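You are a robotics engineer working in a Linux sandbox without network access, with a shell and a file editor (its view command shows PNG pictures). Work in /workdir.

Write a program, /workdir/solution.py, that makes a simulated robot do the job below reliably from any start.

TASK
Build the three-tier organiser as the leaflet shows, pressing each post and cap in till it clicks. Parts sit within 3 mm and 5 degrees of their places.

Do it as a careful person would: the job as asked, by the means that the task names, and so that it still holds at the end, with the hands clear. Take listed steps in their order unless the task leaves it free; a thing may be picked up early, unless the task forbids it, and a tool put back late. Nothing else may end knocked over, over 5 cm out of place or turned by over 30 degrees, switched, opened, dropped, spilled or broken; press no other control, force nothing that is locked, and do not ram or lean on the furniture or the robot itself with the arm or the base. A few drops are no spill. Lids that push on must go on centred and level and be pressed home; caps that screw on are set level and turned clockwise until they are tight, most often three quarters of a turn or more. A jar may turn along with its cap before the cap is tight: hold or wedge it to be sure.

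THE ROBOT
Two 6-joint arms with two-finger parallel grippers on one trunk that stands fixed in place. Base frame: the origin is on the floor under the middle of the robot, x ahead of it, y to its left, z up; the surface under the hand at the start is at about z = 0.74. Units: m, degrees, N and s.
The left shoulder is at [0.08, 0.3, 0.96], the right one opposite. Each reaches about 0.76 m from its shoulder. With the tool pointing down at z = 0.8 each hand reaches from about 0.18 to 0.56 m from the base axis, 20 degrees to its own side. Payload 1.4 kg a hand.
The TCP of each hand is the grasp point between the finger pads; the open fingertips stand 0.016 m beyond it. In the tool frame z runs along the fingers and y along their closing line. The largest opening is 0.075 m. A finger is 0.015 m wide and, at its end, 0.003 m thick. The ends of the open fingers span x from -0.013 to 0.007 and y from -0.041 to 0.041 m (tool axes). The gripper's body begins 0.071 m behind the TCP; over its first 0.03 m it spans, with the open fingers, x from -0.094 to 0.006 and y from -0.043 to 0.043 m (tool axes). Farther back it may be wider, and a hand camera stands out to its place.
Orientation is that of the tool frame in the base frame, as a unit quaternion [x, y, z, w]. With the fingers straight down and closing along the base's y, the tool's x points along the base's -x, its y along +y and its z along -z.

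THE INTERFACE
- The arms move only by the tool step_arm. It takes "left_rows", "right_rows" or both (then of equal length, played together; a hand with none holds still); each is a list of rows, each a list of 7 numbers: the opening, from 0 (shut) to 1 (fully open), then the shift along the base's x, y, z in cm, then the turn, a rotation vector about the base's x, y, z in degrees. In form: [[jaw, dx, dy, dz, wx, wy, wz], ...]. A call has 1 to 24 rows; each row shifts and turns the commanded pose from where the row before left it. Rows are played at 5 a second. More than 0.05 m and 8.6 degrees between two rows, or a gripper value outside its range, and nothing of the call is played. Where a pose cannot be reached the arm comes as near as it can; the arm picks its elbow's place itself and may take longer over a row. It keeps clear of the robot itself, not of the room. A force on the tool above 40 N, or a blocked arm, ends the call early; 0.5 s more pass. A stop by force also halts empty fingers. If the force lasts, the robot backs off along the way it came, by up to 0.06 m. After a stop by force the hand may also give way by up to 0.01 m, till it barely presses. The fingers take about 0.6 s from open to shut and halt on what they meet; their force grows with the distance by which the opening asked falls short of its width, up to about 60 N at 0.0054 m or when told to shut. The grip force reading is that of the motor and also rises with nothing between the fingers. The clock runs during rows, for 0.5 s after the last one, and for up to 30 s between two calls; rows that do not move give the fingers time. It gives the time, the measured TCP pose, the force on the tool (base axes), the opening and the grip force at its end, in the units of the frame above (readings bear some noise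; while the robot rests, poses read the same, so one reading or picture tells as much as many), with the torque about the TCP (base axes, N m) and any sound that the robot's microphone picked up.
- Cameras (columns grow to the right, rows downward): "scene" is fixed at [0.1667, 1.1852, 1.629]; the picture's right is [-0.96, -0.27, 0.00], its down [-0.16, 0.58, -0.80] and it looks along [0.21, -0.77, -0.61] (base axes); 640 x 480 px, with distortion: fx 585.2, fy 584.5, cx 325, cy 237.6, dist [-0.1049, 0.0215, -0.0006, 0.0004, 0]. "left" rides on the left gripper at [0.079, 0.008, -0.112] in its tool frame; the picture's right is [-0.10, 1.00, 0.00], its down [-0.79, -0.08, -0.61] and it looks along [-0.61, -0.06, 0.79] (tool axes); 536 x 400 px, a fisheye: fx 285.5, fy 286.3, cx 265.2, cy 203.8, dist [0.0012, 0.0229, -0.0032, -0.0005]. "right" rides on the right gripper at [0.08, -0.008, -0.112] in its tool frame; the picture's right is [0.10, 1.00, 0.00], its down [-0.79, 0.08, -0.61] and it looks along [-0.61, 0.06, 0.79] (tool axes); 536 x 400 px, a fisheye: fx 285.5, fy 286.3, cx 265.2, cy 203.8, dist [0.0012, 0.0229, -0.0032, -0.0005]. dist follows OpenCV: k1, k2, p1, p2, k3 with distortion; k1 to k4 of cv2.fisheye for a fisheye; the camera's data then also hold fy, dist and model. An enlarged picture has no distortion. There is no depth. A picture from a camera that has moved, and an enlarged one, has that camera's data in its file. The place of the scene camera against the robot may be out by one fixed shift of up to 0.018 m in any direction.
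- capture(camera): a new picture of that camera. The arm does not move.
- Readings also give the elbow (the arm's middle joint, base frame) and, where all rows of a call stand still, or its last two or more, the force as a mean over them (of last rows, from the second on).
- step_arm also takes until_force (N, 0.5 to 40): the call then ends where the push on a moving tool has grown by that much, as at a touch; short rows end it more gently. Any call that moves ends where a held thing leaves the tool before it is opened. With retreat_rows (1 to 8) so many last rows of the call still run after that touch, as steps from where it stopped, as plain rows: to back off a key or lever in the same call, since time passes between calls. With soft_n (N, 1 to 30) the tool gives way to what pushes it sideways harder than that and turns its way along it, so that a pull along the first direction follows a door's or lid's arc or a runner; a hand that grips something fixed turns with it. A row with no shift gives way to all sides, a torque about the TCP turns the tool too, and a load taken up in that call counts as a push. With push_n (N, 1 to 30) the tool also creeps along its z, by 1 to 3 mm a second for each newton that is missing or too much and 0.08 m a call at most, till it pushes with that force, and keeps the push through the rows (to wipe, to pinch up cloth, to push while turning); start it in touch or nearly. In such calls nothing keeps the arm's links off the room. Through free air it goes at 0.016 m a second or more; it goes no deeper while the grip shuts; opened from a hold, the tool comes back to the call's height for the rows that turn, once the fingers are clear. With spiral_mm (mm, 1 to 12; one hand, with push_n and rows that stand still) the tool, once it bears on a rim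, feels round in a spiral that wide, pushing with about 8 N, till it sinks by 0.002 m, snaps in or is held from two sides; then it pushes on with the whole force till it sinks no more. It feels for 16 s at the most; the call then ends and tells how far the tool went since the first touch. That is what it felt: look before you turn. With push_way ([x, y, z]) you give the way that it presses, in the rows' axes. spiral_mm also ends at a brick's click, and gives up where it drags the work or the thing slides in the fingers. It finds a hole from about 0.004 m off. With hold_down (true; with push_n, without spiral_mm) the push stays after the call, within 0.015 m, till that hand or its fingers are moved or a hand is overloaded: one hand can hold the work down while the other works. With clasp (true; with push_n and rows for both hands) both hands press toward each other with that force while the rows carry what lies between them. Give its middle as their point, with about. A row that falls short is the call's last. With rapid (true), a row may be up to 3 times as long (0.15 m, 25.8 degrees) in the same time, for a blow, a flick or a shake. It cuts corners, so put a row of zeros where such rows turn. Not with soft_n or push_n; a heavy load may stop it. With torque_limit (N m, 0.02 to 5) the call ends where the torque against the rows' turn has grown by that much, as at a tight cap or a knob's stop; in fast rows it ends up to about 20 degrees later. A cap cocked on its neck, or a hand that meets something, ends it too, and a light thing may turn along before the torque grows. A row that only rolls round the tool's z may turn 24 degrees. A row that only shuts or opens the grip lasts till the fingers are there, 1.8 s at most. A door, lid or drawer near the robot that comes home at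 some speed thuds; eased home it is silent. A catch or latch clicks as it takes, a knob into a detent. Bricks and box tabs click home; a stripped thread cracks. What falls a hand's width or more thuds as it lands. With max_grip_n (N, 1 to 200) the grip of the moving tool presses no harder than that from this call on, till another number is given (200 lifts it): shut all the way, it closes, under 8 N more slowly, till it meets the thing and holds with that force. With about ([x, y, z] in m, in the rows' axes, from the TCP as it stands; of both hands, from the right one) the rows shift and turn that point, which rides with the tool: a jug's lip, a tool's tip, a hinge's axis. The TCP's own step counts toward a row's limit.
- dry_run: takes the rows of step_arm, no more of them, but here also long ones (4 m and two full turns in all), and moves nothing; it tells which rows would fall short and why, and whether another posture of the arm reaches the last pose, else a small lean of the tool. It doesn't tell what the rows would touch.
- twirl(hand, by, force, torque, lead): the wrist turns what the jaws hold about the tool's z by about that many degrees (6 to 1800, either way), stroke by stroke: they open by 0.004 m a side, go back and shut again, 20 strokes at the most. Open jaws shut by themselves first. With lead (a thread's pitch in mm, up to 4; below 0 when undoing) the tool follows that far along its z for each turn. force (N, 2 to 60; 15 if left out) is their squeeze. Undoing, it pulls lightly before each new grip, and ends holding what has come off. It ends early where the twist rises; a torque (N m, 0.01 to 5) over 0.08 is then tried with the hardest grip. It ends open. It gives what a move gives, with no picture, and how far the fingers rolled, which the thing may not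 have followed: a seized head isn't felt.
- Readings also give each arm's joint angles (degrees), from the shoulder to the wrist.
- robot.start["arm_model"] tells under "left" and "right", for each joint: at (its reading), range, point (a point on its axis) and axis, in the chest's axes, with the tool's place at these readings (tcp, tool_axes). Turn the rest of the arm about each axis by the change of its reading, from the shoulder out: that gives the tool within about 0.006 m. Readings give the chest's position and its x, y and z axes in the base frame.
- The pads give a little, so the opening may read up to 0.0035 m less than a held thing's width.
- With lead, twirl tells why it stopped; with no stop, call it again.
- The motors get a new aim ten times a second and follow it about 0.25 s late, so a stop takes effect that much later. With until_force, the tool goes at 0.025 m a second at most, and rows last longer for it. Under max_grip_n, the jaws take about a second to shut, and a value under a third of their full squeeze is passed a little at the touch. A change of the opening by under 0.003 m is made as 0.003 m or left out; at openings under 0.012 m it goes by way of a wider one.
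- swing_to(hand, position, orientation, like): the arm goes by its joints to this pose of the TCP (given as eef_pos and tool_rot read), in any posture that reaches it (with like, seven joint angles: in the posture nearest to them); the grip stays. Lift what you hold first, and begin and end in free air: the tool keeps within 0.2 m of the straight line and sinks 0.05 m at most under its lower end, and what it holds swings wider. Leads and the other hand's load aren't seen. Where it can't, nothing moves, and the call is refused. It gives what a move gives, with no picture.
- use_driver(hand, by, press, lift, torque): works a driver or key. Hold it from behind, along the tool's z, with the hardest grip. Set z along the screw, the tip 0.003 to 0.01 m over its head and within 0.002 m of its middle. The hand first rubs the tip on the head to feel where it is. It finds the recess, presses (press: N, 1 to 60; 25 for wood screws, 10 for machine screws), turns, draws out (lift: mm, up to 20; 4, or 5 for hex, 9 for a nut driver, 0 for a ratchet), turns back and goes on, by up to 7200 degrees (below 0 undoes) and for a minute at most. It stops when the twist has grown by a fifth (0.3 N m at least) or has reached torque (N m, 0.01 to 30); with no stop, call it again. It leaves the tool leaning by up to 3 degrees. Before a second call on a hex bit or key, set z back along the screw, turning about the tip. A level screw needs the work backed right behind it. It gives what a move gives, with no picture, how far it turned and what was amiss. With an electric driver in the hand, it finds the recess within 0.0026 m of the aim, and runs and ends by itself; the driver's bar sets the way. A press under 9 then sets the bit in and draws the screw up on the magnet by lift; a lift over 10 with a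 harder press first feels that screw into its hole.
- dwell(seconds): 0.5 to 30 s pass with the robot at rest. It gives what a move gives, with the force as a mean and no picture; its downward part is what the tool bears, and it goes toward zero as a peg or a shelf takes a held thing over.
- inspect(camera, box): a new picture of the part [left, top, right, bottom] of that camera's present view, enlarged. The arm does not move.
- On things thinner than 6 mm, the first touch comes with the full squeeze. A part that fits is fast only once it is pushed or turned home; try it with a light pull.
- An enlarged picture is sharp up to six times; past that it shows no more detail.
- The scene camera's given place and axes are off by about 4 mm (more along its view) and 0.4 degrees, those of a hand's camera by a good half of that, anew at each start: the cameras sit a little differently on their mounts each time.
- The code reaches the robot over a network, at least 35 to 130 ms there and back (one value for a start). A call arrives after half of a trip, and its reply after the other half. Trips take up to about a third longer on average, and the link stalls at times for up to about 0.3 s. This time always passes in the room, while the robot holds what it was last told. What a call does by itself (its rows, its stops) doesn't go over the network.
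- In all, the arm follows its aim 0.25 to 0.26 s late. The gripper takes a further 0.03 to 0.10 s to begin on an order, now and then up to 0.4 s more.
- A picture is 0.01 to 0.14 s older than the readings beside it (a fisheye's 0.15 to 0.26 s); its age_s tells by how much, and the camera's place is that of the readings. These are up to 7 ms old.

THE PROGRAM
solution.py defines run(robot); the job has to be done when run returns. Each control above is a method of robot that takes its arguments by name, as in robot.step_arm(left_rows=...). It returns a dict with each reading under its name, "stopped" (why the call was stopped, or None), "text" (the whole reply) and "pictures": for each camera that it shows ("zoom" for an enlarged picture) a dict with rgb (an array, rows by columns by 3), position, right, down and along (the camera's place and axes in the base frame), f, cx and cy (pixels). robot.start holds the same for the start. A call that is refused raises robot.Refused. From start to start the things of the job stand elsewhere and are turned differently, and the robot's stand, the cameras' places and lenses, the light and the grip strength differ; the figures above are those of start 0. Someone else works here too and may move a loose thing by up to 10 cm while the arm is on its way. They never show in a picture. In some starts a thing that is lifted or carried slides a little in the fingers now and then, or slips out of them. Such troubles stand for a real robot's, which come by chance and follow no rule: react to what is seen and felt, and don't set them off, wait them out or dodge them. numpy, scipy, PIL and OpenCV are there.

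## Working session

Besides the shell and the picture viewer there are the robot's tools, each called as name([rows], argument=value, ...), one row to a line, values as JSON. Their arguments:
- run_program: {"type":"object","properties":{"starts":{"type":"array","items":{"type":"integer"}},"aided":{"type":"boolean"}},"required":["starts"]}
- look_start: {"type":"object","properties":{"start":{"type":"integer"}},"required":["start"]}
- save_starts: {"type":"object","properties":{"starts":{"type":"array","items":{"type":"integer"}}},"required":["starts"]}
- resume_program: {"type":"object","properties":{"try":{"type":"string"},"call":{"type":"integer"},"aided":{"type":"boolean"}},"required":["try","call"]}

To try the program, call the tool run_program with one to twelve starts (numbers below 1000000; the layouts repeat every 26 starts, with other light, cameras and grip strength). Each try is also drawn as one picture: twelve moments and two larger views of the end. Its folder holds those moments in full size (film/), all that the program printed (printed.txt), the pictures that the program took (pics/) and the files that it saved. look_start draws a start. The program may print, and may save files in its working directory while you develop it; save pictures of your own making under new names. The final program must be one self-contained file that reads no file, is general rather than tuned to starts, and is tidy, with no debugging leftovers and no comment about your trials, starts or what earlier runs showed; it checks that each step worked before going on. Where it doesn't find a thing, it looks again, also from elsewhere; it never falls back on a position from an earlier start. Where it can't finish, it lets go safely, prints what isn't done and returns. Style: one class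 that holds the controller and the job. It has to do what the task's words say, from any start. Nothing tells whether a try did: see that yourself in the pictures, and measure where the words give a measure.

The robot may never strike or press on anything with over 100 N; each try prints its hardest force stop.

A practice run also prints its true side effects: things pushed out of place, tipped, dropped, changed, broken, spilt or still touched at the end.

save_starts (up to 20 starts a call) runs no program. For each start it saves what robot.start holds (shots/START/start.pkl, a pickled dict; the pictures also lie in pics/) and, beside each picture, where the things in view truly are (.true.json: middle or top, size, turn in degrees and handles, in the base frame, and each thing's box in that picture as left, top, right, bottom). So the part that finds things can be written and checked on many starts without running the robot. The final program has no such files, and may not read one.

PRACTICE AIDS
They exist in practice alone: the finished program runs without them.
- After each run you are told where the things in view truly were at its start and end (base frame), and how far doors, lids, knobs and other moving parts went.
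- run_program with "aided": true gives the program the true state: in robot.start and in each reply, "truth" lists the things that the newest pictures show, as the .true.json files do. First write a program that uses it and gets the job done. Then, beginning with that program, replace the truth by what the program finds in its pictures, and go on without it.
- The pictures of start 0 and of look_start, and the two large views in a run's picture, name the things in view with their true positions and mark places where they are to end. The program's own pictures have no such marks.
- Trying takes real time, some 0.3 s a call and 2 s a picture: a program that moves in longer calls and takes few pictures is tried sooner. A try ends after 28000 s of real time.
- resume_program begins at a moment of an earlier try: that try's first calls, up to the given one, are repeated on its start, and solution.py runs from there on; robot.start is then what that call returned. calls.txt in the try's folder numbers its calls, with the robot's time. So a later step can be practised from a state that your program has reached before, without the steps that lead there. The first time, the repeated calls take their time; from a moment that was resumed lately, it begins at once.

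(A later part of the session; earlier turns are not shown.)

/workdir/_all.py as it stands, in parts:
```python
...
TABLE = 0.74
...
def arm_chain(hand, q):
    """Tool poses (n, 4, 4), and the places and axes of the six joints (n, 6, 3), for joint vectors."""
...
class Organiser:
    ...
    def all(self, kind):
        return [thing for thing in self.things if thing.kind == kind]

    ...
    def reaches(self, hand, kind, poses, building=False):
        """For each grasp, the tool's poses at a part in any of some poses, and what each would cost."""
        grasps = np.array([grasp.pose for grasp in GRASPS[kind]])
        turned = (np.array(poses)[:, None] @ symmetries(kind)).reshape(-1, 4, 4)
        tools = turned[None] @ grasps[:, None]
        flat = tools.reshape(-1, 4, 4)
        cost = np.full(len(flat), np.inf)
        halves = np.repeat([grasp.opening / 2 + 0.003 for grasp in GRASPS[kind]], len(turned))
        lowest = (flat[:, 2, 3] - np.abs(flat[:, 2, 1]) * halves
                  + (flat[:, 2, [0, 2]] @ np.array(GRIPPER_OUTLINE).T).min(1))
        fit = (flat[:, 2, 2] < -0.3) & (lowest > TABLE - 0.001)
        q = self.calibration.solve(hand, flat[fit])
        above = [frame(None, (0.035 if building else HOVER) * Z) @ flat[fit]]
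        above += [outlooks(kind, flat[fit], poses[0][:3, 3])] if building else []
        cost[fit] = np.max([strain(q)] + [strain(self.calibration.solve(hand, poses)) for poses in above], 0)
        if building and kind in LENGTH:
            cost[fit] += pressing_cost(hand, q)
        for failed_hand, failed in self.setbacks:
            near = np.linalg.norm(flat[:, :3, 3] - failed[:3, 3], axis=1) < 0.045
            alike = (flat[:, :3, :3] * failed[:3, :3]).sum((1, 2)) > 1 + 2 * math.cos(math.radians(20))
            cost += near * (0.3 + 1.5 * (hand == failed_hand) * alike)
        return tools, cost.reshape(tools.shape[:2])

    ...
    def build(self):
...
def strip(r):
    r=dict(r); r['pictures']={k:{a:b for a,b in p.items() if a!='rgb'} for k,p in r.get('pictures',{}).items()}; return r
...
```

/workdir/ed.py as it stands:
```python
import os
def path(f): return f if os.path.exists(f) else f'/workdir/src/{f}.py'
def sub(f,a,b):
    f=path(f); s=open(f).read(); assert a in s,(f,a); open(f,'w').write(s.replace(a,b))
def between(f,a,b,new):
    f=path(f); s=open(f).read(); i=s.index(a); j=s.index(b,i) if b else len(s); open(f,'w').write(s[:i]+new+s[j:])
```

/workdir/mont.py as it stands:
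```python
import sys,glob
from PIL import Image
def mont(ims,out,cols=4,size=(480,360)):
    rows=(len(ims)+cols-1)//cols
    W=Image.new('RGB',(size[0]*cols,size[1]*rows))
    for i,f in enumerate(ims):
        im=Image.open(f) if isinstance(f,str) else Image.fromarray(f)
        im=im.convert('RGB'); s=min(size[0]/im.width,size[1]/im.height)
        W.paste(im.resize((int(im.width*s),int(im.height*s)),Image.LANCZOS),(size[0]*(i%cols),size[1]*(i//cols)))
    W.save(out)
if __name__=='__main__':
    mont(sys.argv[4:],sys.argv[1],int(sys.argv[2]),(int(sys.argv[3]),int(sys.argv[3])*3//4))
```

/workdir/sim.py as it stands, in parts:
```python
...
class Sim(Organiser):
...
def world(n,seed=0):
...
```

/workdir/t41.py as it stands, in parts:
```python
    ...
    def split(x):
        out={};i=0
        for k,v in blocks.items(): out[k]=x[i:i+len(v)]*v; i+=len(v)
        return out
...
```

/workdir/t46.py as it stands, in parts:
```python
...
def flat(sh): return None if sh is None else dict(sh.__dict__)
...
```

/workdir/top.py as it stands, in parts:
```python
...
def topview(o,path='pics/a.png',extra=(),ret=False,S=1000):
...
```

```bash
cd /workdir && cat > t61.py <<'E'
from dev import *
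import re
rows=[]
for f in sorted(glob.glob('runs/0*_start*/notes.txt')):
    r=int(f[5:8])
    if r<26 or r==31: continue
    cur=None
    for l in open(f):
        m=re.match(r'move (\w+) (\w+) (\w+) cost (\S+) beta (\S+) pick \[(.*?)\]',l)
        if m:
            q=np.array(m[6].split(),float); T=arm_chain(m[3],q[None])[0][0]
            cur=dict(f=f[5:-10],kind=m[2],cost=float(m[4]),beta=int(m[5]),yz=abs(T[2,1]),zz=T[2,2],out='',width=None,load=None,q=q); rows.append(cur)
        elif cur and l.startswith('width') and cur['width'] is None: cur['width']=float(l.split()[1])
        elif cur and l.startswith('load') and cur['load'] is None: cur['load']=l.strip()
        elif cur and l.startswith('TROUBLE') and not cur['out'] and ('fingers' in l or 'left the' in l): cur['out']=l[8:50].strip()
        elif l.startswith('[ck'): cur=None
for kind in ('short','cap','long','cream','green','blue'):
    for lo,hi in ((0,.1),(.1,.2),(.2,.3),(.3,.45),(.45,1)):
        r=[x for x in rows if x['kind']==kind and lo<=x['yz']<hi and (x['width'] is not None or x['out'])]
        if r: print(kind,lo,len(r),'bad',sum(bool(x['out']) for x in r))
for x in rows:
    if x['out'] or x['width'] and x['kind']=='short' and x['width']<0.014: print(x['f'],x['kind'],x['cost'],x['beta'],round(x['yz'],2),x['width'],x['out'],'|',x['load'])
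E
python3 t61.py | cut -c1-190
```

```text
short 0 403 bad 1
short 0.1 35 bad 2
short 0.2 7 bad 0
short 0.3 11 bad 2
short 0.45 5 bad 5
cap 0 312 bad 0
cap 0.1 4 bad 0
cap 0.2 1 bad 0
long 0 276 bad 0
long 0.1 13 bad 0
cream 0 74 bad 2
green 0 77 bad 2
blue 0 100 bad 1
026_start36 short 12.4 -78 0.31 None the fingers did not get round the short po | None
026_start36 short 16.3 -68 0.46 None the fingers did not get round the short po | None
026_start36 short 12.4 -90 0.31 None the fingers did not get round the short po | None
026_start36 short 11.8 -105 0.16 None the fingers did not get round the short po | None
026_start50 cream 0.5 -12 0.0 0.0024 the right arm stopped: stopped in row 5 (r | None
026_start51 blue 0.8 -24 0.01 0.0023 the right arm stopped: stopped in row 6 (r | load blue 0.68 411 [ 0.89 -0.3   1.27] [ 0.02 -0.    0.07]
028_start29 short 3.7 48 0.05 None the fingers did not get round the short po | None
028_start36 short 8.8 -90 0.3 0.0105  | load short 0.76 123 [ 1.45 -0.14 -1.63] [ 0.06 -1.35  2.89]
028_start47 green 3.1 -24 0.01 0.0024 the left arm was held up (stopped in row 7 | None
029_start54 short 9.3 -90 0.8 0.0 the fingers did not shut on the short post | None
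029_start66 short 9.1 -90 0.73 None the fingers did not get round the short po | None
030_start54 short 8.1 -90 0.89 0.0 the fingers did not shut on the short post | None
032_start107 short 4.6 54 0.14 0.0179 the left arm was held up (stopped in row 1 | load short 0.68 71 [0.11 0.1  0.33] [-0.08 -0.13 -0.03]
032_start114 short 7.6 -90 0.31 0.0109  | load short 0.77 126 [ 3.04 -0.1  -0.03] [ 0.06 -0.3  -0.38]
032_start72 short 9.0 90 0.31 0.0103  | load short 0.56 87 [ 0.63 -0.08  1.33] [ 0.04  1.18 -0.01]
032_start73 green 1.2 -24 0.07 0.0023 the left arm was held up (stopped in row 7 | None
033_start1015 cream 0.5 -24 0.04 0.0024 the right arm was held up (stopped in row | load cream 0.76 456 [-0.44 -0.15 -0.39] [-0.09 -0.28  0.08]
033_start1016 short 7.7 -90 0.88 0.0 the fingers did not shut on the short post | None
```

```bash
cd /workdir && python3 - <<'E'
from ed import *
sub('i_plan','''        fit = (flat[:, 2, 2] < -0.3) & (lowest > TABLE - 0.001)
''','''        fit = (flat[:, 2, 2] < -0.3) & (np.abs(flat[:, 2, 1]) < 0.35) & (lowest > TABLE - 0.001)
''')
E
ls x/worlds; cp runs/033_start1016/ck_0091.pkl x/worlds/ck_0102.pkl; f=$(ls runs/030_start54/ck_*.pkl | head -1); cp $f x/worlds/ck_0103.pkl; time timeout 500 python3 sim.py 102 103 2>&1 | cut -c1-260; for s in 1015 1019 1028 1032 1037; do echo == $s; grep -B3 -A1 TROUBLE runs/033_start$s/notes.txt | grep -v "^\[ck" | cut -c1-140; done
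```

```text
ck_0000.pkl
ck_0001.pkl
ck_0002.pkl
ck_0003.pkl
ck_0004.pkl
ck_0005.pkl
ck_0006.pkl
ck_0007.pkl
ck_0008.pkl
ck_0009.pkl
ck_0010.pkl
ck_0011.pkl
ck_0012.pkl
ck_0013.pkl
ck_0020.pkl
102/0 FAIL there is no way to take a short post 230s n=11 sh3 cr0 sh7 LO1 LO1 LO1 LO1 GR1 SH1 SH1 SH1 forget forget forget forget forget forget forget ['there is no way to take a short post']
103/0 FAIL there is no way to take a short post 231s n=11 sh4 cr0 sh7 LO1 LO1 LO1 LO1 GR1 SH1 SH1 SH1 forget forget forget forget forget forget forget ['there is no way to take a short post']
== 1015
width 0.0024 50.2
load cream 0.76 456 [-0.44 -0.15 -0.39] [-0.09 -0.28  0.08]
REMARK 144 stopped in row 8 (right hand): the held thing left the tool; the commanded pose is now the measured one
TROUBLE the right arm was held up (stopped in row 8 (right hand): the held thing left the tool; the commanded pose is now the measured one)
== 1019
move shift cream left cost 0.2 beta -12 pick [ 38.  56.  68.  45.  86. -15.] place [ 45.  38. 103.  32.  80. -47.]
sight cream 0.35 172 [ 0.13  1.09 -0.34]
TROUBLE the cream tray is not where it was
--
move BUILD long left cost 0.9 beta 48 pick [ 39.  48.  96.  65. 128. -53.] place [ 57.  48.  92.  70. 129. -52.]
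relocate long upright 0.33 0 0.33 28 [15.76  0.69 -0.09]
TROUBLE the long post is not where it was
== 1028
move shift short left cost 2.4 beta 54 pick [ 32.  62.  62.  35.  62. -58.] place [ -3.  62.  63.  20.  79. -23.]
relocate short lying 0.07 0 0.07 11 [-15.56 -19.17   1.06]
TROUBLE the short post is not where it was
== 1032
load short 0.35 34 [ 1.95 -1.72 -2.03] [-0.26 -6.08 -1.23]
load short 0.41 40 [ 1.42 -1.29 -0.91] [ 0.27 -6.69 -0.53]
relocate short lying 0.28 0 0.28 41 [ 3.53  5.55 -0.05]
TROUBLE the short post is not where it was
== 1037
move BUILD blue right cost 0.9 beta -12 pick [-7. 64. 54. 48. 90. -8.] place [39. 18. 85. 64. 96. 22.]
sight blue 0.42 279 [-33.45 -30.3   -0.85]
TROUBLE the blue tray is not where it was
real	3m51.293s
user	7m36.391s
sys	0m1.064s
```

```bash
cd /workdir && cat > t62.py <<'E'
from sim import *
o=world(int(sys.argv[1]),0); ims=[]
def nt(*a):
    if a[0] in('move','TROUBLE'): print(*a)
dev.note=nt
class Stop(BaseException): pass
real=Sim.advance
def adv(self,kind):
    if len(self.moves) in(2,3): ims.append(topview(self,ret=True))
    if len(self.moves)==3: raise Stop
    real(self,kind)
Sim.advance=adv
try: o.build()
except Stop: pass
for p in o.all('short'): print(p.middle,round(p.heading),p.vetted)
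mont(ims,'pics/a.png',2,(750,425))
E
python3 t62.py 102
```

```text
move shift short left cost 3.4 beta 48 pick [ 41.  38. 117. -11.  73. -19.] place [ 27.  72.  48.  26.  69. -25.]
move shift cream left cost 0.3 beta -12 pick [18. 62. 58. 52. 94. 25.] place [ 34.  61.  59.  55.  78. -55.]
move shift short right cost 6.9 beta -135 pick [ 24.  80.  37.  14.  78. -20.] place [ 41.  69.  54.  27. 125.  47.]
[ 0.36 -0.35  0.75] 113 False
[ 0.48 -0.44  0.75] -172 False
[ 0.6  -0.04  0.75] 121 False
[0.59 0.03 0.75] -2 True
```

```bash
cd /workdir && wc -l src/*.py && cat src/i_plan.py
```

```text
   190 src/a_base.py
   279 src/b_shapes.py
   215 src/c_vision.py
   108 src/d_calib.py
   199 src/e_world.py
   120 src/ee_grasps.py
   232 src/f_control.py
   334 src/g_see.py
    96 src/h_move.py
   220 src/i_plan.py
   128 src/j_handle.py
   262 src/k_build.py
  2383 total

    # ------------------------------------------------------------ planning

    def reaches(self, hand, kind, poses, building=False):
        """For each grasp, the tool's poses at a part in any of some poses, and what each would cost."""
        grasps = np.array([grasp.pose for grasp in GRASPS[kind]])
        turned = (np.array(poses)[:, None] @ symmetries(kind)).reshape(-1, 4, 4)
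        tools = turned[None] @ grasps[:, None]
        flat = tools.reshape(-1, 4, 4)
        cost = np.full(len(flat), np.inf)
        halves = np.repeat([grasp.opening / 2 + 0.003 for grasp in GRASPS[kind]], len(turned))
        lowest = (flat[:, 2, 3] - np.abs(flat[:, 2, 1]) * halves
                  + (flat[:, 2, [0, 2]] @ np.array(GRIPPER_OUTLINE).T).min(1))
        fit = (flat[:, 2, 2] < -0.3) & (np.abs(flat[:, 2, 1]) < 0.35) & (lowest > TABLE - 0.001)
        q = self.calibration.solve(hand, flat[fit])
        above = [frame(None, (0.035 if building else HOVER) * Z) @ flat[fit]]
        above += [outlooks(kind, flat[fit], poses[0][:3, 3])] if building else []
        cost[fit] = np.max([strain(q)] + [strain(self.calibration.solve(hand, poses)) for poses in above], 0)
        if building and kind in LENGTH:
            cost[fit] += pressing_cost(hand, q)
        for failed_hand, failed in self.setbacks:
            near = np.linalg.norm(flat[:, :3, 3] - failed[:3, 3], axis=1) < 0.045
            alike = (flat[:, :3, :3] * failed[:3, :3]).sum((1, 2)) > 1 + 2 * math.cos(math.radians(20))
            cost += near * (0.3 + 1.5 * (hand == failed_hand) * alike)
        return tools, cost.reshape(tools.shape[:2])

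    def free_reach(self, hand, part, grasp, tools, costs, limit):
        """The cheapest of some tool poses that the gripper can come down to and shut at, with its cost."""
        best, best_cost = None, limit
        for index in np.argsort(costs):
            if costs[index] >= best_cost:
                break
            path = self.calibration.solve(hand, np.array([shifted(tools[index], h * Z) for h in (0, 0.02, 0.045)]))
            centres, radii = self.arm_balls(hand, path, grasp.opening)
            centres, radii = centres.reshape(-1, 3), np.tile(radii, 3)
            shut, sizes = self.arm_balls(hand, path[:1], 0.0)
            own = part.shape.gap(apply(grasp.pose @ inverse(tools[index]), centres)) - radii
            gap = min(self.room(centres, radii, (part,), 0.01).min(), self.room(shut[0], sizes, (part,), 0.01).min(),
                      own.min() + 0.003, self.clearance(hand, path, grasp.opening, None, self.things).min() + 0.002)
            cost = costs[index] + (max(0.007 - gap, 0) / 0.004) ** 2
            if gap > 0.001 - self.slack and cost < best_cost:
                best, best_cost = tools[index], cost
        return best, best_cost

    def plan(self, part, targets, building, limit=np.inf):
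        """The best way to bring a part to one of some poses without setting it down; None if there is none."""
        best = None
        for hand in HANDS:
            picks, pick_costs = self.reaches(hand, part.kind, [part.pose])
            if np.isinf(pick_costs).all():
                continue
            places, place_costs = self.reaches(hand, part.kind, targets, building)
            own = np.array([g.cost if g.firm or not building else np.inf for g in GRASPS[part.kind]])
            bounds = own + pick_costs.min(1) + place_costs.min(1)
            for i in np.argsort(bounds):
                if bounds[i] >= limit:
                    break
                grasp, spare = GRASPS[part.kind][i], limit - own[i]
                pick, cost = self.free_reach(hand, part, grasp, picks[i], pick_costs[i], spare - place_costs[i].min())
                if pick is not None:
                    place, more = self.free_reach(hand, part, grasp, places[i], place_costs[i], spare - cost)
                    if place is not None:
                        limit = own[i] + cost + more
                        best = Move(hand, part, grasp, pick, place, limit, building)
        return best

    def on_table(self, points, margin):
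        """Whether points lie within the part of the table that things were found on."""
        hull = cv2.convexHull(np.float32(self.ground))
        return all(cv2.pointPolygonTest(hull, (float(p[0]), float(p[1])), True) > margin for p in points)

    def spacing(self, kind, pose, apart_from, horizon):
        """How far a part in some pose would be from the nearest other thing."""
        balls = part_balls(kind)
        return self.room(apply(pose, balls[:, :3]), balls[:, 3], apart_from, horizon).min()

    def neighbours(self, kind):
        """The other loose parts that lie close to a part of this kind, the nearest first."""
        gaps = {thing: min(thing.shape.gap(apply(inverse(thing.pose) @ part.pose, part_balls(kind)[:, :3])).min()
                           for part in self.all(kind))
                for thing in self.things if thing.kind in SEAT_HEIGHT and thing.kind != kind}
        return sorted((thing for thing in gaps if gaps[thing] < 0.04), key=gaps.get)

    def free_spots(self, part, count, attitude=None):
        """Resting poses for a part on free stretches of the table, each with a cost for crowding.
        A cap may be turned on the way; one that is upside down only so far that it tips onto its side."""
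        spots, before = [], attitude or part.attitude
        for _ in range(count * (120 if part.kind in TRAYS else 12)):
            x, y, yaw = self.random.uniform([0.24, -0.62, 0], [0.66, 0.62, 360])
            pose = resting_pose(part.kind, "lying", x, y, yaw)
            if part.kind == "cap":
                after = self.random.choice([before.replace("nosed", "lying"), "upright", "lying", "propped"])
                tips = before == "inverted" and after != "inverted"
                pose = pose @ TIPPED if tips else resting_pose("cap", after, x, y, yaw)
            points = apply(pose, part_balls(part.kind)[:, :3])
            corners, margin = (points[:4], 0.004) if part.kind in TRAYS else (points[:2], 0.02)
            if not self.on_table(corners, margin):
                continue
            gap = self.spacing(part.kind, pose, (part,), 0.05)
            if gap > 0.018 and site_gap(self.site, points).min() > SITE_MARGIN + 0.015:
                spots.append((pose, (0.05 - gap) * 30))
                if len(spots) == count:
                    break
        return spots

    def seats(self, kind):
        """Poses, in the cream tray's frame, that still wait for a part of this kind."""
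        seats = [frame(None, spot + SEAT_HEIGHT[kind] * Z) for spot in ([0 * Z] if kind in TRAYS else SOCKETS)]
        return [seat for seat in seats if all(apart(seat, part.pose)[0] > 0.005 for part in self.built)]

    def targets(self, part):
        return [self.site] if part is self.base else [self.site @ seat for seat in self.seats(part.kind)]

    @contextlib.contextmanager
    def foreseeing(self, part, pose=None, peers=False):
        """Within this, a part has been laid down in some pose, and the organiser is built up to it."""
        things, start = self.things, part.pose
        if part is not self.base:
            tower, order = Thing("cream", self.site), list(SEAT_HEIGHT)
            tower.shape, below = self.base.shape, order[:order.index(part.kind)]
            for kind in below + [part.kind] * peers:
                for seat in self.seats(kind):
                    tower.shape = tower.shape.joined(SHAPES[kind], seat[:3, 3])
            self.things = [tower] + [t for t in things if t is not self.base and t.kind not in below]
        if pose is not None:
            part.pose = pose
            part.come_to_rest()
        try:
            yield
        finally:
            self.things, part.pose = things, start

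    def plan_by_stages(self, part, limit=np.inf):
        """The first of two moves that bring a part to its place by way of the table."""
        best = None
        for pose, crowding in self.free_spots(part, 90):
            first = self.plan(part, [pose], False, limit - crowding - 1.0)
            if first:
                with self.foreseeing(part, pose):
                    second = self.plan(part, self.targets(part), part is not self.base, limit - crowding - first.cost)
                if second:
                    best, limit = first, first.cost + second.cost + crowding
        if best:
            best.cost = limit
        return best

    def plan_rescue(self):
        """A move that fetches a part which the growing organiser would cut off."""
        for part in self.things:
            if part.kind in SEAT_HEIGHT and not part.vetted:
                part.vetted = True
                now = self.plan(part, [part.pose], False)
                with self.foreseeing(part, peers=True):
                    later = now and self.plan(part, [part.pose], False, now.cost + 4.0)
                move = now and not later and (self.plan_by_stages(part) or self.plan_aside(part))
                if move:
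                    return move
        return None

    def plan_aside(self, part):
        """A move that puts a part on a free spot, best where it is easy to take again."""
        best, limit = None, np.inf
        for pose, crowding in self.free_spots(part, 60):
            awkward = crowding + 12 * min(np.linalg.norm(pose[:2, 3] - [0.42, 0.25 * side]) for side in (-1, 1))
            move = self.plan(part, [pose], False, limit - awkward)
            if move:
                best, limit = move, move.cost + awkward
        return best

    def plan_release(self, hand):
        """A move that puts what a hand holds on a free spot, or a tray back where it stood.
        A post is let go with its top raised where the gripper would otherwise meet the table."""
        part, grasp = self.held[hand], self.grip[hand]
        index, best, limit = GRASPS[part.kind].index(grasp), None, np.inf
        spots = self.free_spots(part, 80, "upright")
        if part.kind in TRAYS:
            spots.append((self.calibration.tray(part.kind), 0.0))
        elif part.kind in POST_LENGTH:
            spots += [(pose @ RAISED, crowding + 3.0) for pose, crowding in spots]
        else:
            spots += [(pose, crowding + 3.0) for pose, crowding in self.free_spots(part, 40, "inverted")]
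        for pose, crowding in spots:
            far = crowding + 4 * np.linalg.norm(pose[:2, 3] - [0.42, 0.25 * SIDE[hand]])
            tools, costs = self.reaches(hand, part.kind, [shifted(pose, 0.005 * Z)])
            place, cost = self.free_reach(hand, part, grasp, tools[index], costs[index], limit - far)
            if place is not None:
                best, limit = Move(hand, part, grasp, None, place, cost), cost + far
        return best

    def in_the_site(self, site):
        return [thing for thing in self.things if thing.kind in LENGTH and not self.in_holder(thing)
                and site_gap(site, apply(thing.pose, part_balls(thing.kind)[:, :3])).min() < SITE_MARGIN]

    def in_holder(self, post):
        return any(np.linalg.norm(apply(holder.pose, HOLDER_HOLES)[:, :2] - post.pose[:2, 3], axis=1).min() < 0.012
                   for holder in self.things if holder.kind == "holder") and post.attitude == "upright"

    def choose_site(self):
        """Where to build: both arms must reach all four sockets, and little should be in the way."""
        fixed = [thing for thing in self.things if thing is self.base or thing.kind in LENGTH]
        sites = [self.base.pose] + [tray_on_table("cream", x, y, yaw) for x in np.arange(0.33, 0.55, 0.012)
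                                    for y in np.arange(-0.12, 0.121, 0.015) for yaw in range(0, 180, 15)]
        rated = []
        for site in sites:
            sockets = apply(site, SOCKETS)
            far = np.array([np.linalg.norm((sockets - arm_base(hand))[:, :2], axis=1).max() for hand in HANDS])
            rated.append((((np.maximum(far - 0.5, 0) / 0.035) ** 2).sum() + (site is not self.base.pose) * 1.0, site))
        best, limit = self.base.pose, np.inf
        for cost, site in sorted(rated, key=lambda pair: pair[0]):
            if cost >= limit:
                break
            if site is not self.base.pose:
                if not self.on_table(apply(site, SOCKETS), 0.0):
                    continue
                gap = self.spacing("cream", site, fixed, 0.04)
                cost += ((0.04 - gap) / 0.02) ** 2 if gap > 0.012 else np.inf
            cost += 1.2 * len(self.in_the_site(site))
            if cost < limit:
                best, limit = site, cost
        return best
```

```bash
cd /workdir && cat src/k_build.py && cat sim.py
```

```text
    # ------------------------------------------------------------ building

    def record(self, kind, seat):
        """Adds a part to the model of the organiser."""
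        self.built.append(Thing(kind, frame(None, seat[:3, 3])))
        self.base.shape = self.base.shape.joined(SHAPES[kind], seat[:3, 3])
        self.crown = (Shape() if kind in TRAYS else self.crown).joined(SHAPES[kind], seat[:3, 3])
        self.calibration.loosen_tray("cream", 0.001, 0.4)
        self.slack = 0.0

    def sight_base(self, hand, reach):
        return self.sight_tray(hand, self.capture(hand), self.base, reach)

    def press(self, hand, point, clicks):
        """Presses down ever harder until so many clicks have been heard."""
        anchor = self.read_joints(hand)
        inward = unit((self.base.pose[:3, 3] - apply(self.tool(hand), point)) * [1, 1, 0])
        for force in PRESSES:
            if self.clicks < clicks:
                self.lean_on(hand, anchor, force * (0.03 * inward - Z), point)
                status(self, hand, force)

    def over_seat(self, hand, seat, height):
        """The tool's pose that holds its part at a height over a seat."""
        return shifted(self.base.pose @ seat, height * Z) @ inverse(self.held[hand].pose)

    def seat_error(self, hand, seat):
        """How far the held part's peg, or each of its sockets, is from its place."""
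        part = self.held[hand]
        points = SOCKETS if part.kind in TRAYS else np.zeros((1, 3))
        return apply(self.tool(hand) @ part.pose, points) - apply(self.base.pose @ seat, points)

    def aim(self, hand, seat, entry, offset):
        """Holds the part just over its seat, by what the hand's camera sees of both."""
        part = self.held[hand]
        self.approach(hand, outlooks(part.kind, self.over_seat(hand, seat, 0.0)[None], self.base.pose[:3, 3])[0])
        self.inspect_load(hand)
        before = self.base.pose
        if not self.sight_base(hand, 0.008):
            self.doubt_base()
            self.look(hand)
            if self.base.doubtful or apart(before, self.base.pose)[0] > 0.012:
                raise Trouble("the organiser is not where it was")
        for _ in range(3):
            self.settle(hand, shifted(self.over_seat(hand, seat, entry + 0.01), offset), part.pose[:3, 3], 0.0015)
            seen = self.inspect_load(hand, 0.003)
            if part.kind in LENGTH:
                self.sight_base(hand, 0.004)
            if np.linalg.norm((self.seat_error(hand, seat) - offset)[:, :2], axis=1).max() < 0.003:
                break
        audit(self, hand, part)
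        if not seen:
            raise Trouble(f"cannot make out the {NAMES[part.kind]} in the fingers")

    def is_in(self, hand, seat):
        error = self.seat_error(hand, seat)
        return error[:, 2].max() < 0.0045 and np.linalg.norm(error[:, :2], axis=1).max() < 0.008

    def bear_down(self, hand, seat):
        """Takes the held part down to its seat with a light push."""
        goal = self.over_seat(hand, seat, 0.0)
        self.glide(hand, goal, 0.003, touching=True)
        self.lean_on(hand, self.calibration.solve(hand, goal[None])[0], -3.0 * Z, self.held[hand].pose[:3, 3])

    def lower_in(self, hand, seat, entry, offset):
        """Lowers the held part into its seat; tells whether it went in."""
        part = self.held[hand]
        point = part.pose[:3, 3]
        self.settle(hand, shifted(self.over_seat(hand, seat, entry + 0.0015), offset), point, 0.001, 0.0025)
        note("entry", self.seat_error(hand, seat).mean(0) * 1000, offset * 1000)
        self.nudge(hand, shifted(self.over_seat(hand, seat, entry - 0.006), offset), point, touching=True)
        self.bear_down(hand, seat)
        if part.kind in TRAYS:
            self.inspect_load(hand, 0.004)
        note("height", self.seat_error(hand, seat)[:, 2] * 1000, self.seat_error(hand, seat).mean(0)[:2] * 1000)
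        return self.is_in(hand, seat)

    def press_home(self, hand, seat, clicks):
        """Presses the held post or cap until so many clicks have been heard; tells whether it is in its socket.
        Where it jams it is eased up and pressed anew, but not drawn out, which might lift the tray with it."""
        point = self.held[hand].pose[:3, 3]
        for attempt in range(4):
            if self.clicks >= clicks or not self.is_in(hand, seat):
                break
            with contextlib.suppress(Trouble):
                if attempt:
                    note("JAMMED")
                    self.glide(hand, self.over_seat(hand, seat, 0.006), 0.003, touching=True)
                    self.bear_down(hand, seat)
                self.press(hand, point, clicks)
                self.ease(hand, point)
                if self.clicks < clicks:
                    self.inspect_load(hand, 0.004)
        return self.clicks >= clicks or self.is_in(hand, seat)

    def aims(self, move):
        """Offsets from a seat to enter it with. A post that is held leaning outward is aimed a little inward,
        since the wrist gives way outward as its peg lands."""
        outward = unit((move.place[:3, 3] - arm_base(move.hand)) * [1, 1, 0])
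        give = np.interp(move.place[:3, 2] @ outward, [0.3, 0.65], [0, 0.0025]) * (move.part.kind in POST_LENGTH)
        return [(out - give) * outward + across * np.cross(Z, outward) for out, across in AIMS]

    def insert(self, move):
        """Brings the held part over its seat, lowers it in and, unless it is a tray, presses it till it clicks."""
        hand, part = move.hand, move.part
        planned = inverse(self.base.pose) @ move.place @ inverse(move.grasp.pose)
        seat = min(self.seats(part.kind), key=lambda s: apart(s, planned)[0])
        seat[:3, :3] = spin(Z, 180 * round(yaw_of(planned) / 180) if part.kind in TRAYS else yaw_of(planned))
        entry, corner = PEG if part.kind in POST_LENGTH else TOP_PEG, tuple(seat[:2, 3])
        for offset in self.aims(move):
            self.aim(hand, seat, entry, offset)
            clicks, home = self.clicks + self.clicks_owed.get(corner, 0) + 1, False
            with contextlib.suppress(Trouble):
                home = self.lower_in(hand, seat, entry, offset)
                if part.kind in TRAYS or not home:
                    self.ease(hand, part.pose[:3, 3])
            if part.kind in LENGTH:
                home = self.press_home(hand, seat, clicks)
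            if home:
                self.clicks_owed[corner] = max(clicks - self.clicks, 0) * (part.kind in LENGTH)
                self.release(hand)
                self.record(part.kind, seat)
                self.withdraw(hand)
                return
            note("MISSED")
            self.lift(hand, 0.025)
        raise Trouble(f"the {NAMES[part.kind]} does not go into its seat")

    # ------------------------------------------------------------ the job

    def plan_site(self):
        """The next move that clears the building site or brings the cream tray there; None once it is ready."""
        if self.site is None:
            self.site = self.choose_site()
            note("site", self.site[:2, 3], yaw_of(self.site), len(self.in_the_site(self.site)))
        parts = sorted(self.in_the_site(self.site), key=lambda p: -self.spacing(p.kind, p.pose, (p,), 0.04))
        move = next(filter(None, (self.plan_by_stages(part, 9.0) or self.plan_aside(part) for part in parts)), None)
        turned = abs(wrap(yaw_of(self.base.pose) - yaw_of(self.site), 180))
        if move is None and (apart(self.base.pose, self.site)[0] > 0.015 or turned > 6):
            move = self.plan(self.base, [self.site], False) or self.plan_by_stages(self.base)
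        return move

    def plan_part(self, kind):
        """The next move towards seating a part of this kind, by way of the table if there is no good direct one."""
        move = None
        for part in self.all(kind):
            move = self.plan(part, self.targets(part), True, move.cost if move else np.inf) or move
        if move is None or move.cost > 5.0:
            direct = move
            for part in self.all(kind):
                limit = np.inf if move is None else move.cost + (move is direct)
                move = self.plan_by_stages(part, limit) or move
        for part in self.all(kind) + self.neighbours(kind):
            move = move or self.plan_aside(part)
        if move is None:
            self.slack = min(self.slack + 0.001, 0.005)
            for part in self.all(kind):
                self.forget(part)
            raise Trouble(f"there is no way to take a {NAMES[kind]}")
        return move

    def advance(self, kind):
        """Makes one move towards seating a part of this kind."""
        if self.last_seen or kind in self.missing():
            self.search(12 if not self.all(kind) or self.base.doubtful else 5)
        if not self.all(kind) or self.base.doubtful:
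            raise Lost(f"cannot find the {NAMES['cream' if self.base.doubtful else kind]}")
        move = None if self.built else self.plan_site()
        if move is None:
            self.site = self.base.pose
            move = self.plan_rescue() or self.plan_part(kind)
        note("move", show(self, move))
        for step, pose in ((self.pick, move.pick), (self.insert if move.building else self.lay_down, move.place)):
            try:
                step(move)
            except Trouble:
                self.setbacks.append((move.hand, pose))
                raise

    def free_hands(self):
        """Lifts each hand clear and sets down what it still holds."""
        for hand in HANDS:
            part = self.held[hand]
            if part and not self.holds(hand):
                self.last_seen.append(apply(self.tool(hand), part.middle))
                self.held[hand] = None
                if part is self.base:
                    self.things.append(part)
                    part.pose, part.doubtful = self.calibration.tray(part.kind), True
            if self.clearance(hand, self.joints(hand), self.opening[hand], self.held[hand])[0] < 0.015:
                self.withdraw(hand)
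            if self.held[hand]:
                move = self.plan_release(hand)
                if move is None:
                    raise Trouble(f"there is no room to put the {NAMES[part.kind]} down")
                self.lay_down(move)

    def get_ready(self):
        self.survey()
        self.search(12)
        self.base = self.thing("cream")
        if self.base is None:
            raise Trouble("cannot find the cream tray")

    def build(self):
        if self.base is None:
            self.get_ready()
        for kind in SEAT_HEIGHT:
            attempts, troubled = 0, False
            while self.seats(kind):
                checkpoint(self, kind)
                done, weight = len(self.built), 1
                try:
                    if troubled:
                        self.free_hands()
                    troubled = False
                    self.advance(kind)
                except Trouble as trouble:
                    note("TROUBLE", trouble)
                    troubled, weight = True, trouble.weight
                    if attempts >= PATIENCE:
                        raise
                attempts = 0 if len(self.built) > done else attempts + weight
                if attempts > 2 * PATIENCE:
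                    raise Trouble(f"no headway with the {NAMES[kind]}")

    def let_go(self, hand):
        """Lowers what a hand holds until it rests on something, and leaves it there."""
        self.move(hand, "step_arm", until_force=8, **{hand + "_rows": [[0, 0, 0, -1.5, 0, 0, 0]] * 24})
        self.relax(hand)
        self.release(hand)
        self.withdraw(hand)

    def finish(self):
        """Puts down what the hands hold and moves them out of the way."""
        for attempt in range(5):
            with contextlib.suppress(Trouble):
                for hand in HANDS:
                    if attempt > 2 and self.held[hand]:
                        self.let_go(hand)
                self.free_hands()
                for hand in HANDS:
                    self.park(hand)
                return

    def run(self):
        try:
            self.build()
        except Trouble as trouble:
            undone = [f"{len(self.seats(kind))} x {NAMES[kind]}" for kind in SEAT_HEIGHT if self.seats(kind)]
            print(f"Stopped, since {trouble}. Not fitted: {', '.join(undone)}.")
        else:
            owed = sum(self.clicks_owed.values())
            print(f"All parts are in place, but {owed} did not click home." if owed
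                  else "The organiser is built; all posts and caps clicked.")
        finally:
            self.finish()


def run(robot):
    Organiser(robot).run()
import os
os.environ['OMP_NUM_THREADS']=os.environ['OPENBLAS_NUM_THREADS']='1'
from top import *
import dev
from multiprocessing import Pool
cv2.setNumThreads(1); dev.PATIENCE=6
class Sim(Organiser):
    def joints(self,hand): return self.q[hand]
    def follow(self,hand,path,touching=False,rest=0): self.q[hand]=np.reshape(path,(-1,6))[-1]
    def set_opening(self,hand,opening): self.opening[hand]=opening
    def search(self,looks): self.last_seen=[]
    def forget(self,part): self.line_.append('forget')
    def go(self,hand,pose): self.q[hand]=self.calibration.solve(hand,pose[None])[0]
    def pick(self,move):
        hand,part,grasp=move.hand,move.part,move.grasp
        self.line_.append(f'{part.kind[:2].upper() if move.building else part.kind[:2]}{move.cost:.0f}'); self.moves.append(move)
        self.park(OTHER[hand]); self.set_opening(hand,grasp.opening); self.approach(hand,shifted(move.pick,max(HOVER, apply(part.pose, LENGTH.get(part.kind, 0.0) * Z)[2] - move.pick[2, 3] + 0.022)*Z)); self.line(hand,move.pick,0.01)
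        self.things.remove(part); self.held[hand],self.grip[hand]=part,grasp; part.pose=inverse(grasp.pose); self.opening[hand]=0.0
    def aim(self,hand,seat,entry,offset): self.approach(hand,outlooks(self.held[hand].kind,self.over_seat(hand,seat,0.0)[None],self.base.pose[:3,3])[0]); self.line(hand,self.over_seat(hand,seat,entry+0.01),0.01); self.go(hand,self.over_seat(hand,seat,0))
    def lower_in(self,*a): return True
    def press_home(self,*a): return True
    def ease(self,*a): pass
    def withdraw(self,hand): self.follow(hand,self.rise(hand,self.joints(hand),HOVER))
    def lay_down(self,move):
        hand,part,target=move.hand,move.part,move.place@inverse(move.grasp.pose)
        self.approach(hand,shifted(move.place,0.04*Z)); self.go(hand,move.place); self.release(hand); part.pose,part.setbacks=target,[]; part.come_to_rest(); self.things.append(part); self.withdraw(hand)
def world(n,seed=0):
    o=Sim.__new__(Sim); o.__dict__.update(Organiser(Replay('23:28')).__dict__) if False else None
    restore(o,f'/workdir/x/worlds/ck_{n:04d}.pkl'); o.robot=None; o.q={h:PARKED.copy() for h in HANDS}; o.line_=[]; o.moves=[]
    for t in o.things:
        for k,v in Thing(t.kind,None).__dict__.items(): t.__dict__.setdefault(k,v)
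    o.base=o.thing('cream'); o.slack=0.0; o.random=np.random.default_rng(seed); rng=np.random.default_rng(seed*100+n)
    if seed:
        pool=pickle.load(open('/workdir/x/pool.pkl','rb'))
        o.things=[t for t in o.things if t.kind not in('short','cap')]
        for kind in ('short',)*4+('cap',)*4:
            while True:
                x,y=pool[kind][rng.integers(len(pool[kind]))]+rng.normal(0,0.015,2)+[o.all('holder')[0].middle[0]-0.38,0]
                t=Thing(kind,resting_pose(kind,'lying' if kind=='short' else 'inverted' if rng.random()<0.06 else 'upright',x,y,rng.uniform(0,360)))
                if min(np.linalg.norm((t.middle-arm_base(h))[:2]) for h in HANDS)<0.66 and x>0.24 and o.spacing(kind,t.pose,(),0.02)>0.007: o.add(t); break
    return o
def one(a):
    n,seed=a; t=time.time(); o=world(n,seed); tr=[]
    dev.note=lambda *a: tr.append(str(a[1])) if a[0]=='TROUBLE' else None
    try: o.build(); res='ok'
    except Trouble as e: res=f'FAIL {e}'; cv2.imwrite(f'/workdir/pics/f_{n}_{seed}.png',topview(o,ret=True)[:,:,::-1])
    return f'{n}/{seed} {res} {time.time()-t:.0f}s n={len(o.moves)} {" ".join(o.line_)} {sorted(set(tr)) if tr else ""}'
if __name__=='__main__':
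    have=[int(f[-8:-4]) for f in sorted(glob.glob('x/worlds/ck_*.pkl'))]
    jobs=[]
    for a in sys.argv[1:]:
        n,_,s=a.partition('/'); jobs+=[(k,int(s or 0)) for k in (have if n=='all' else [int(n)])]
    with Pool(2) as P:
        for l in P.imap(one,jobs): print(l,flush=True)
```

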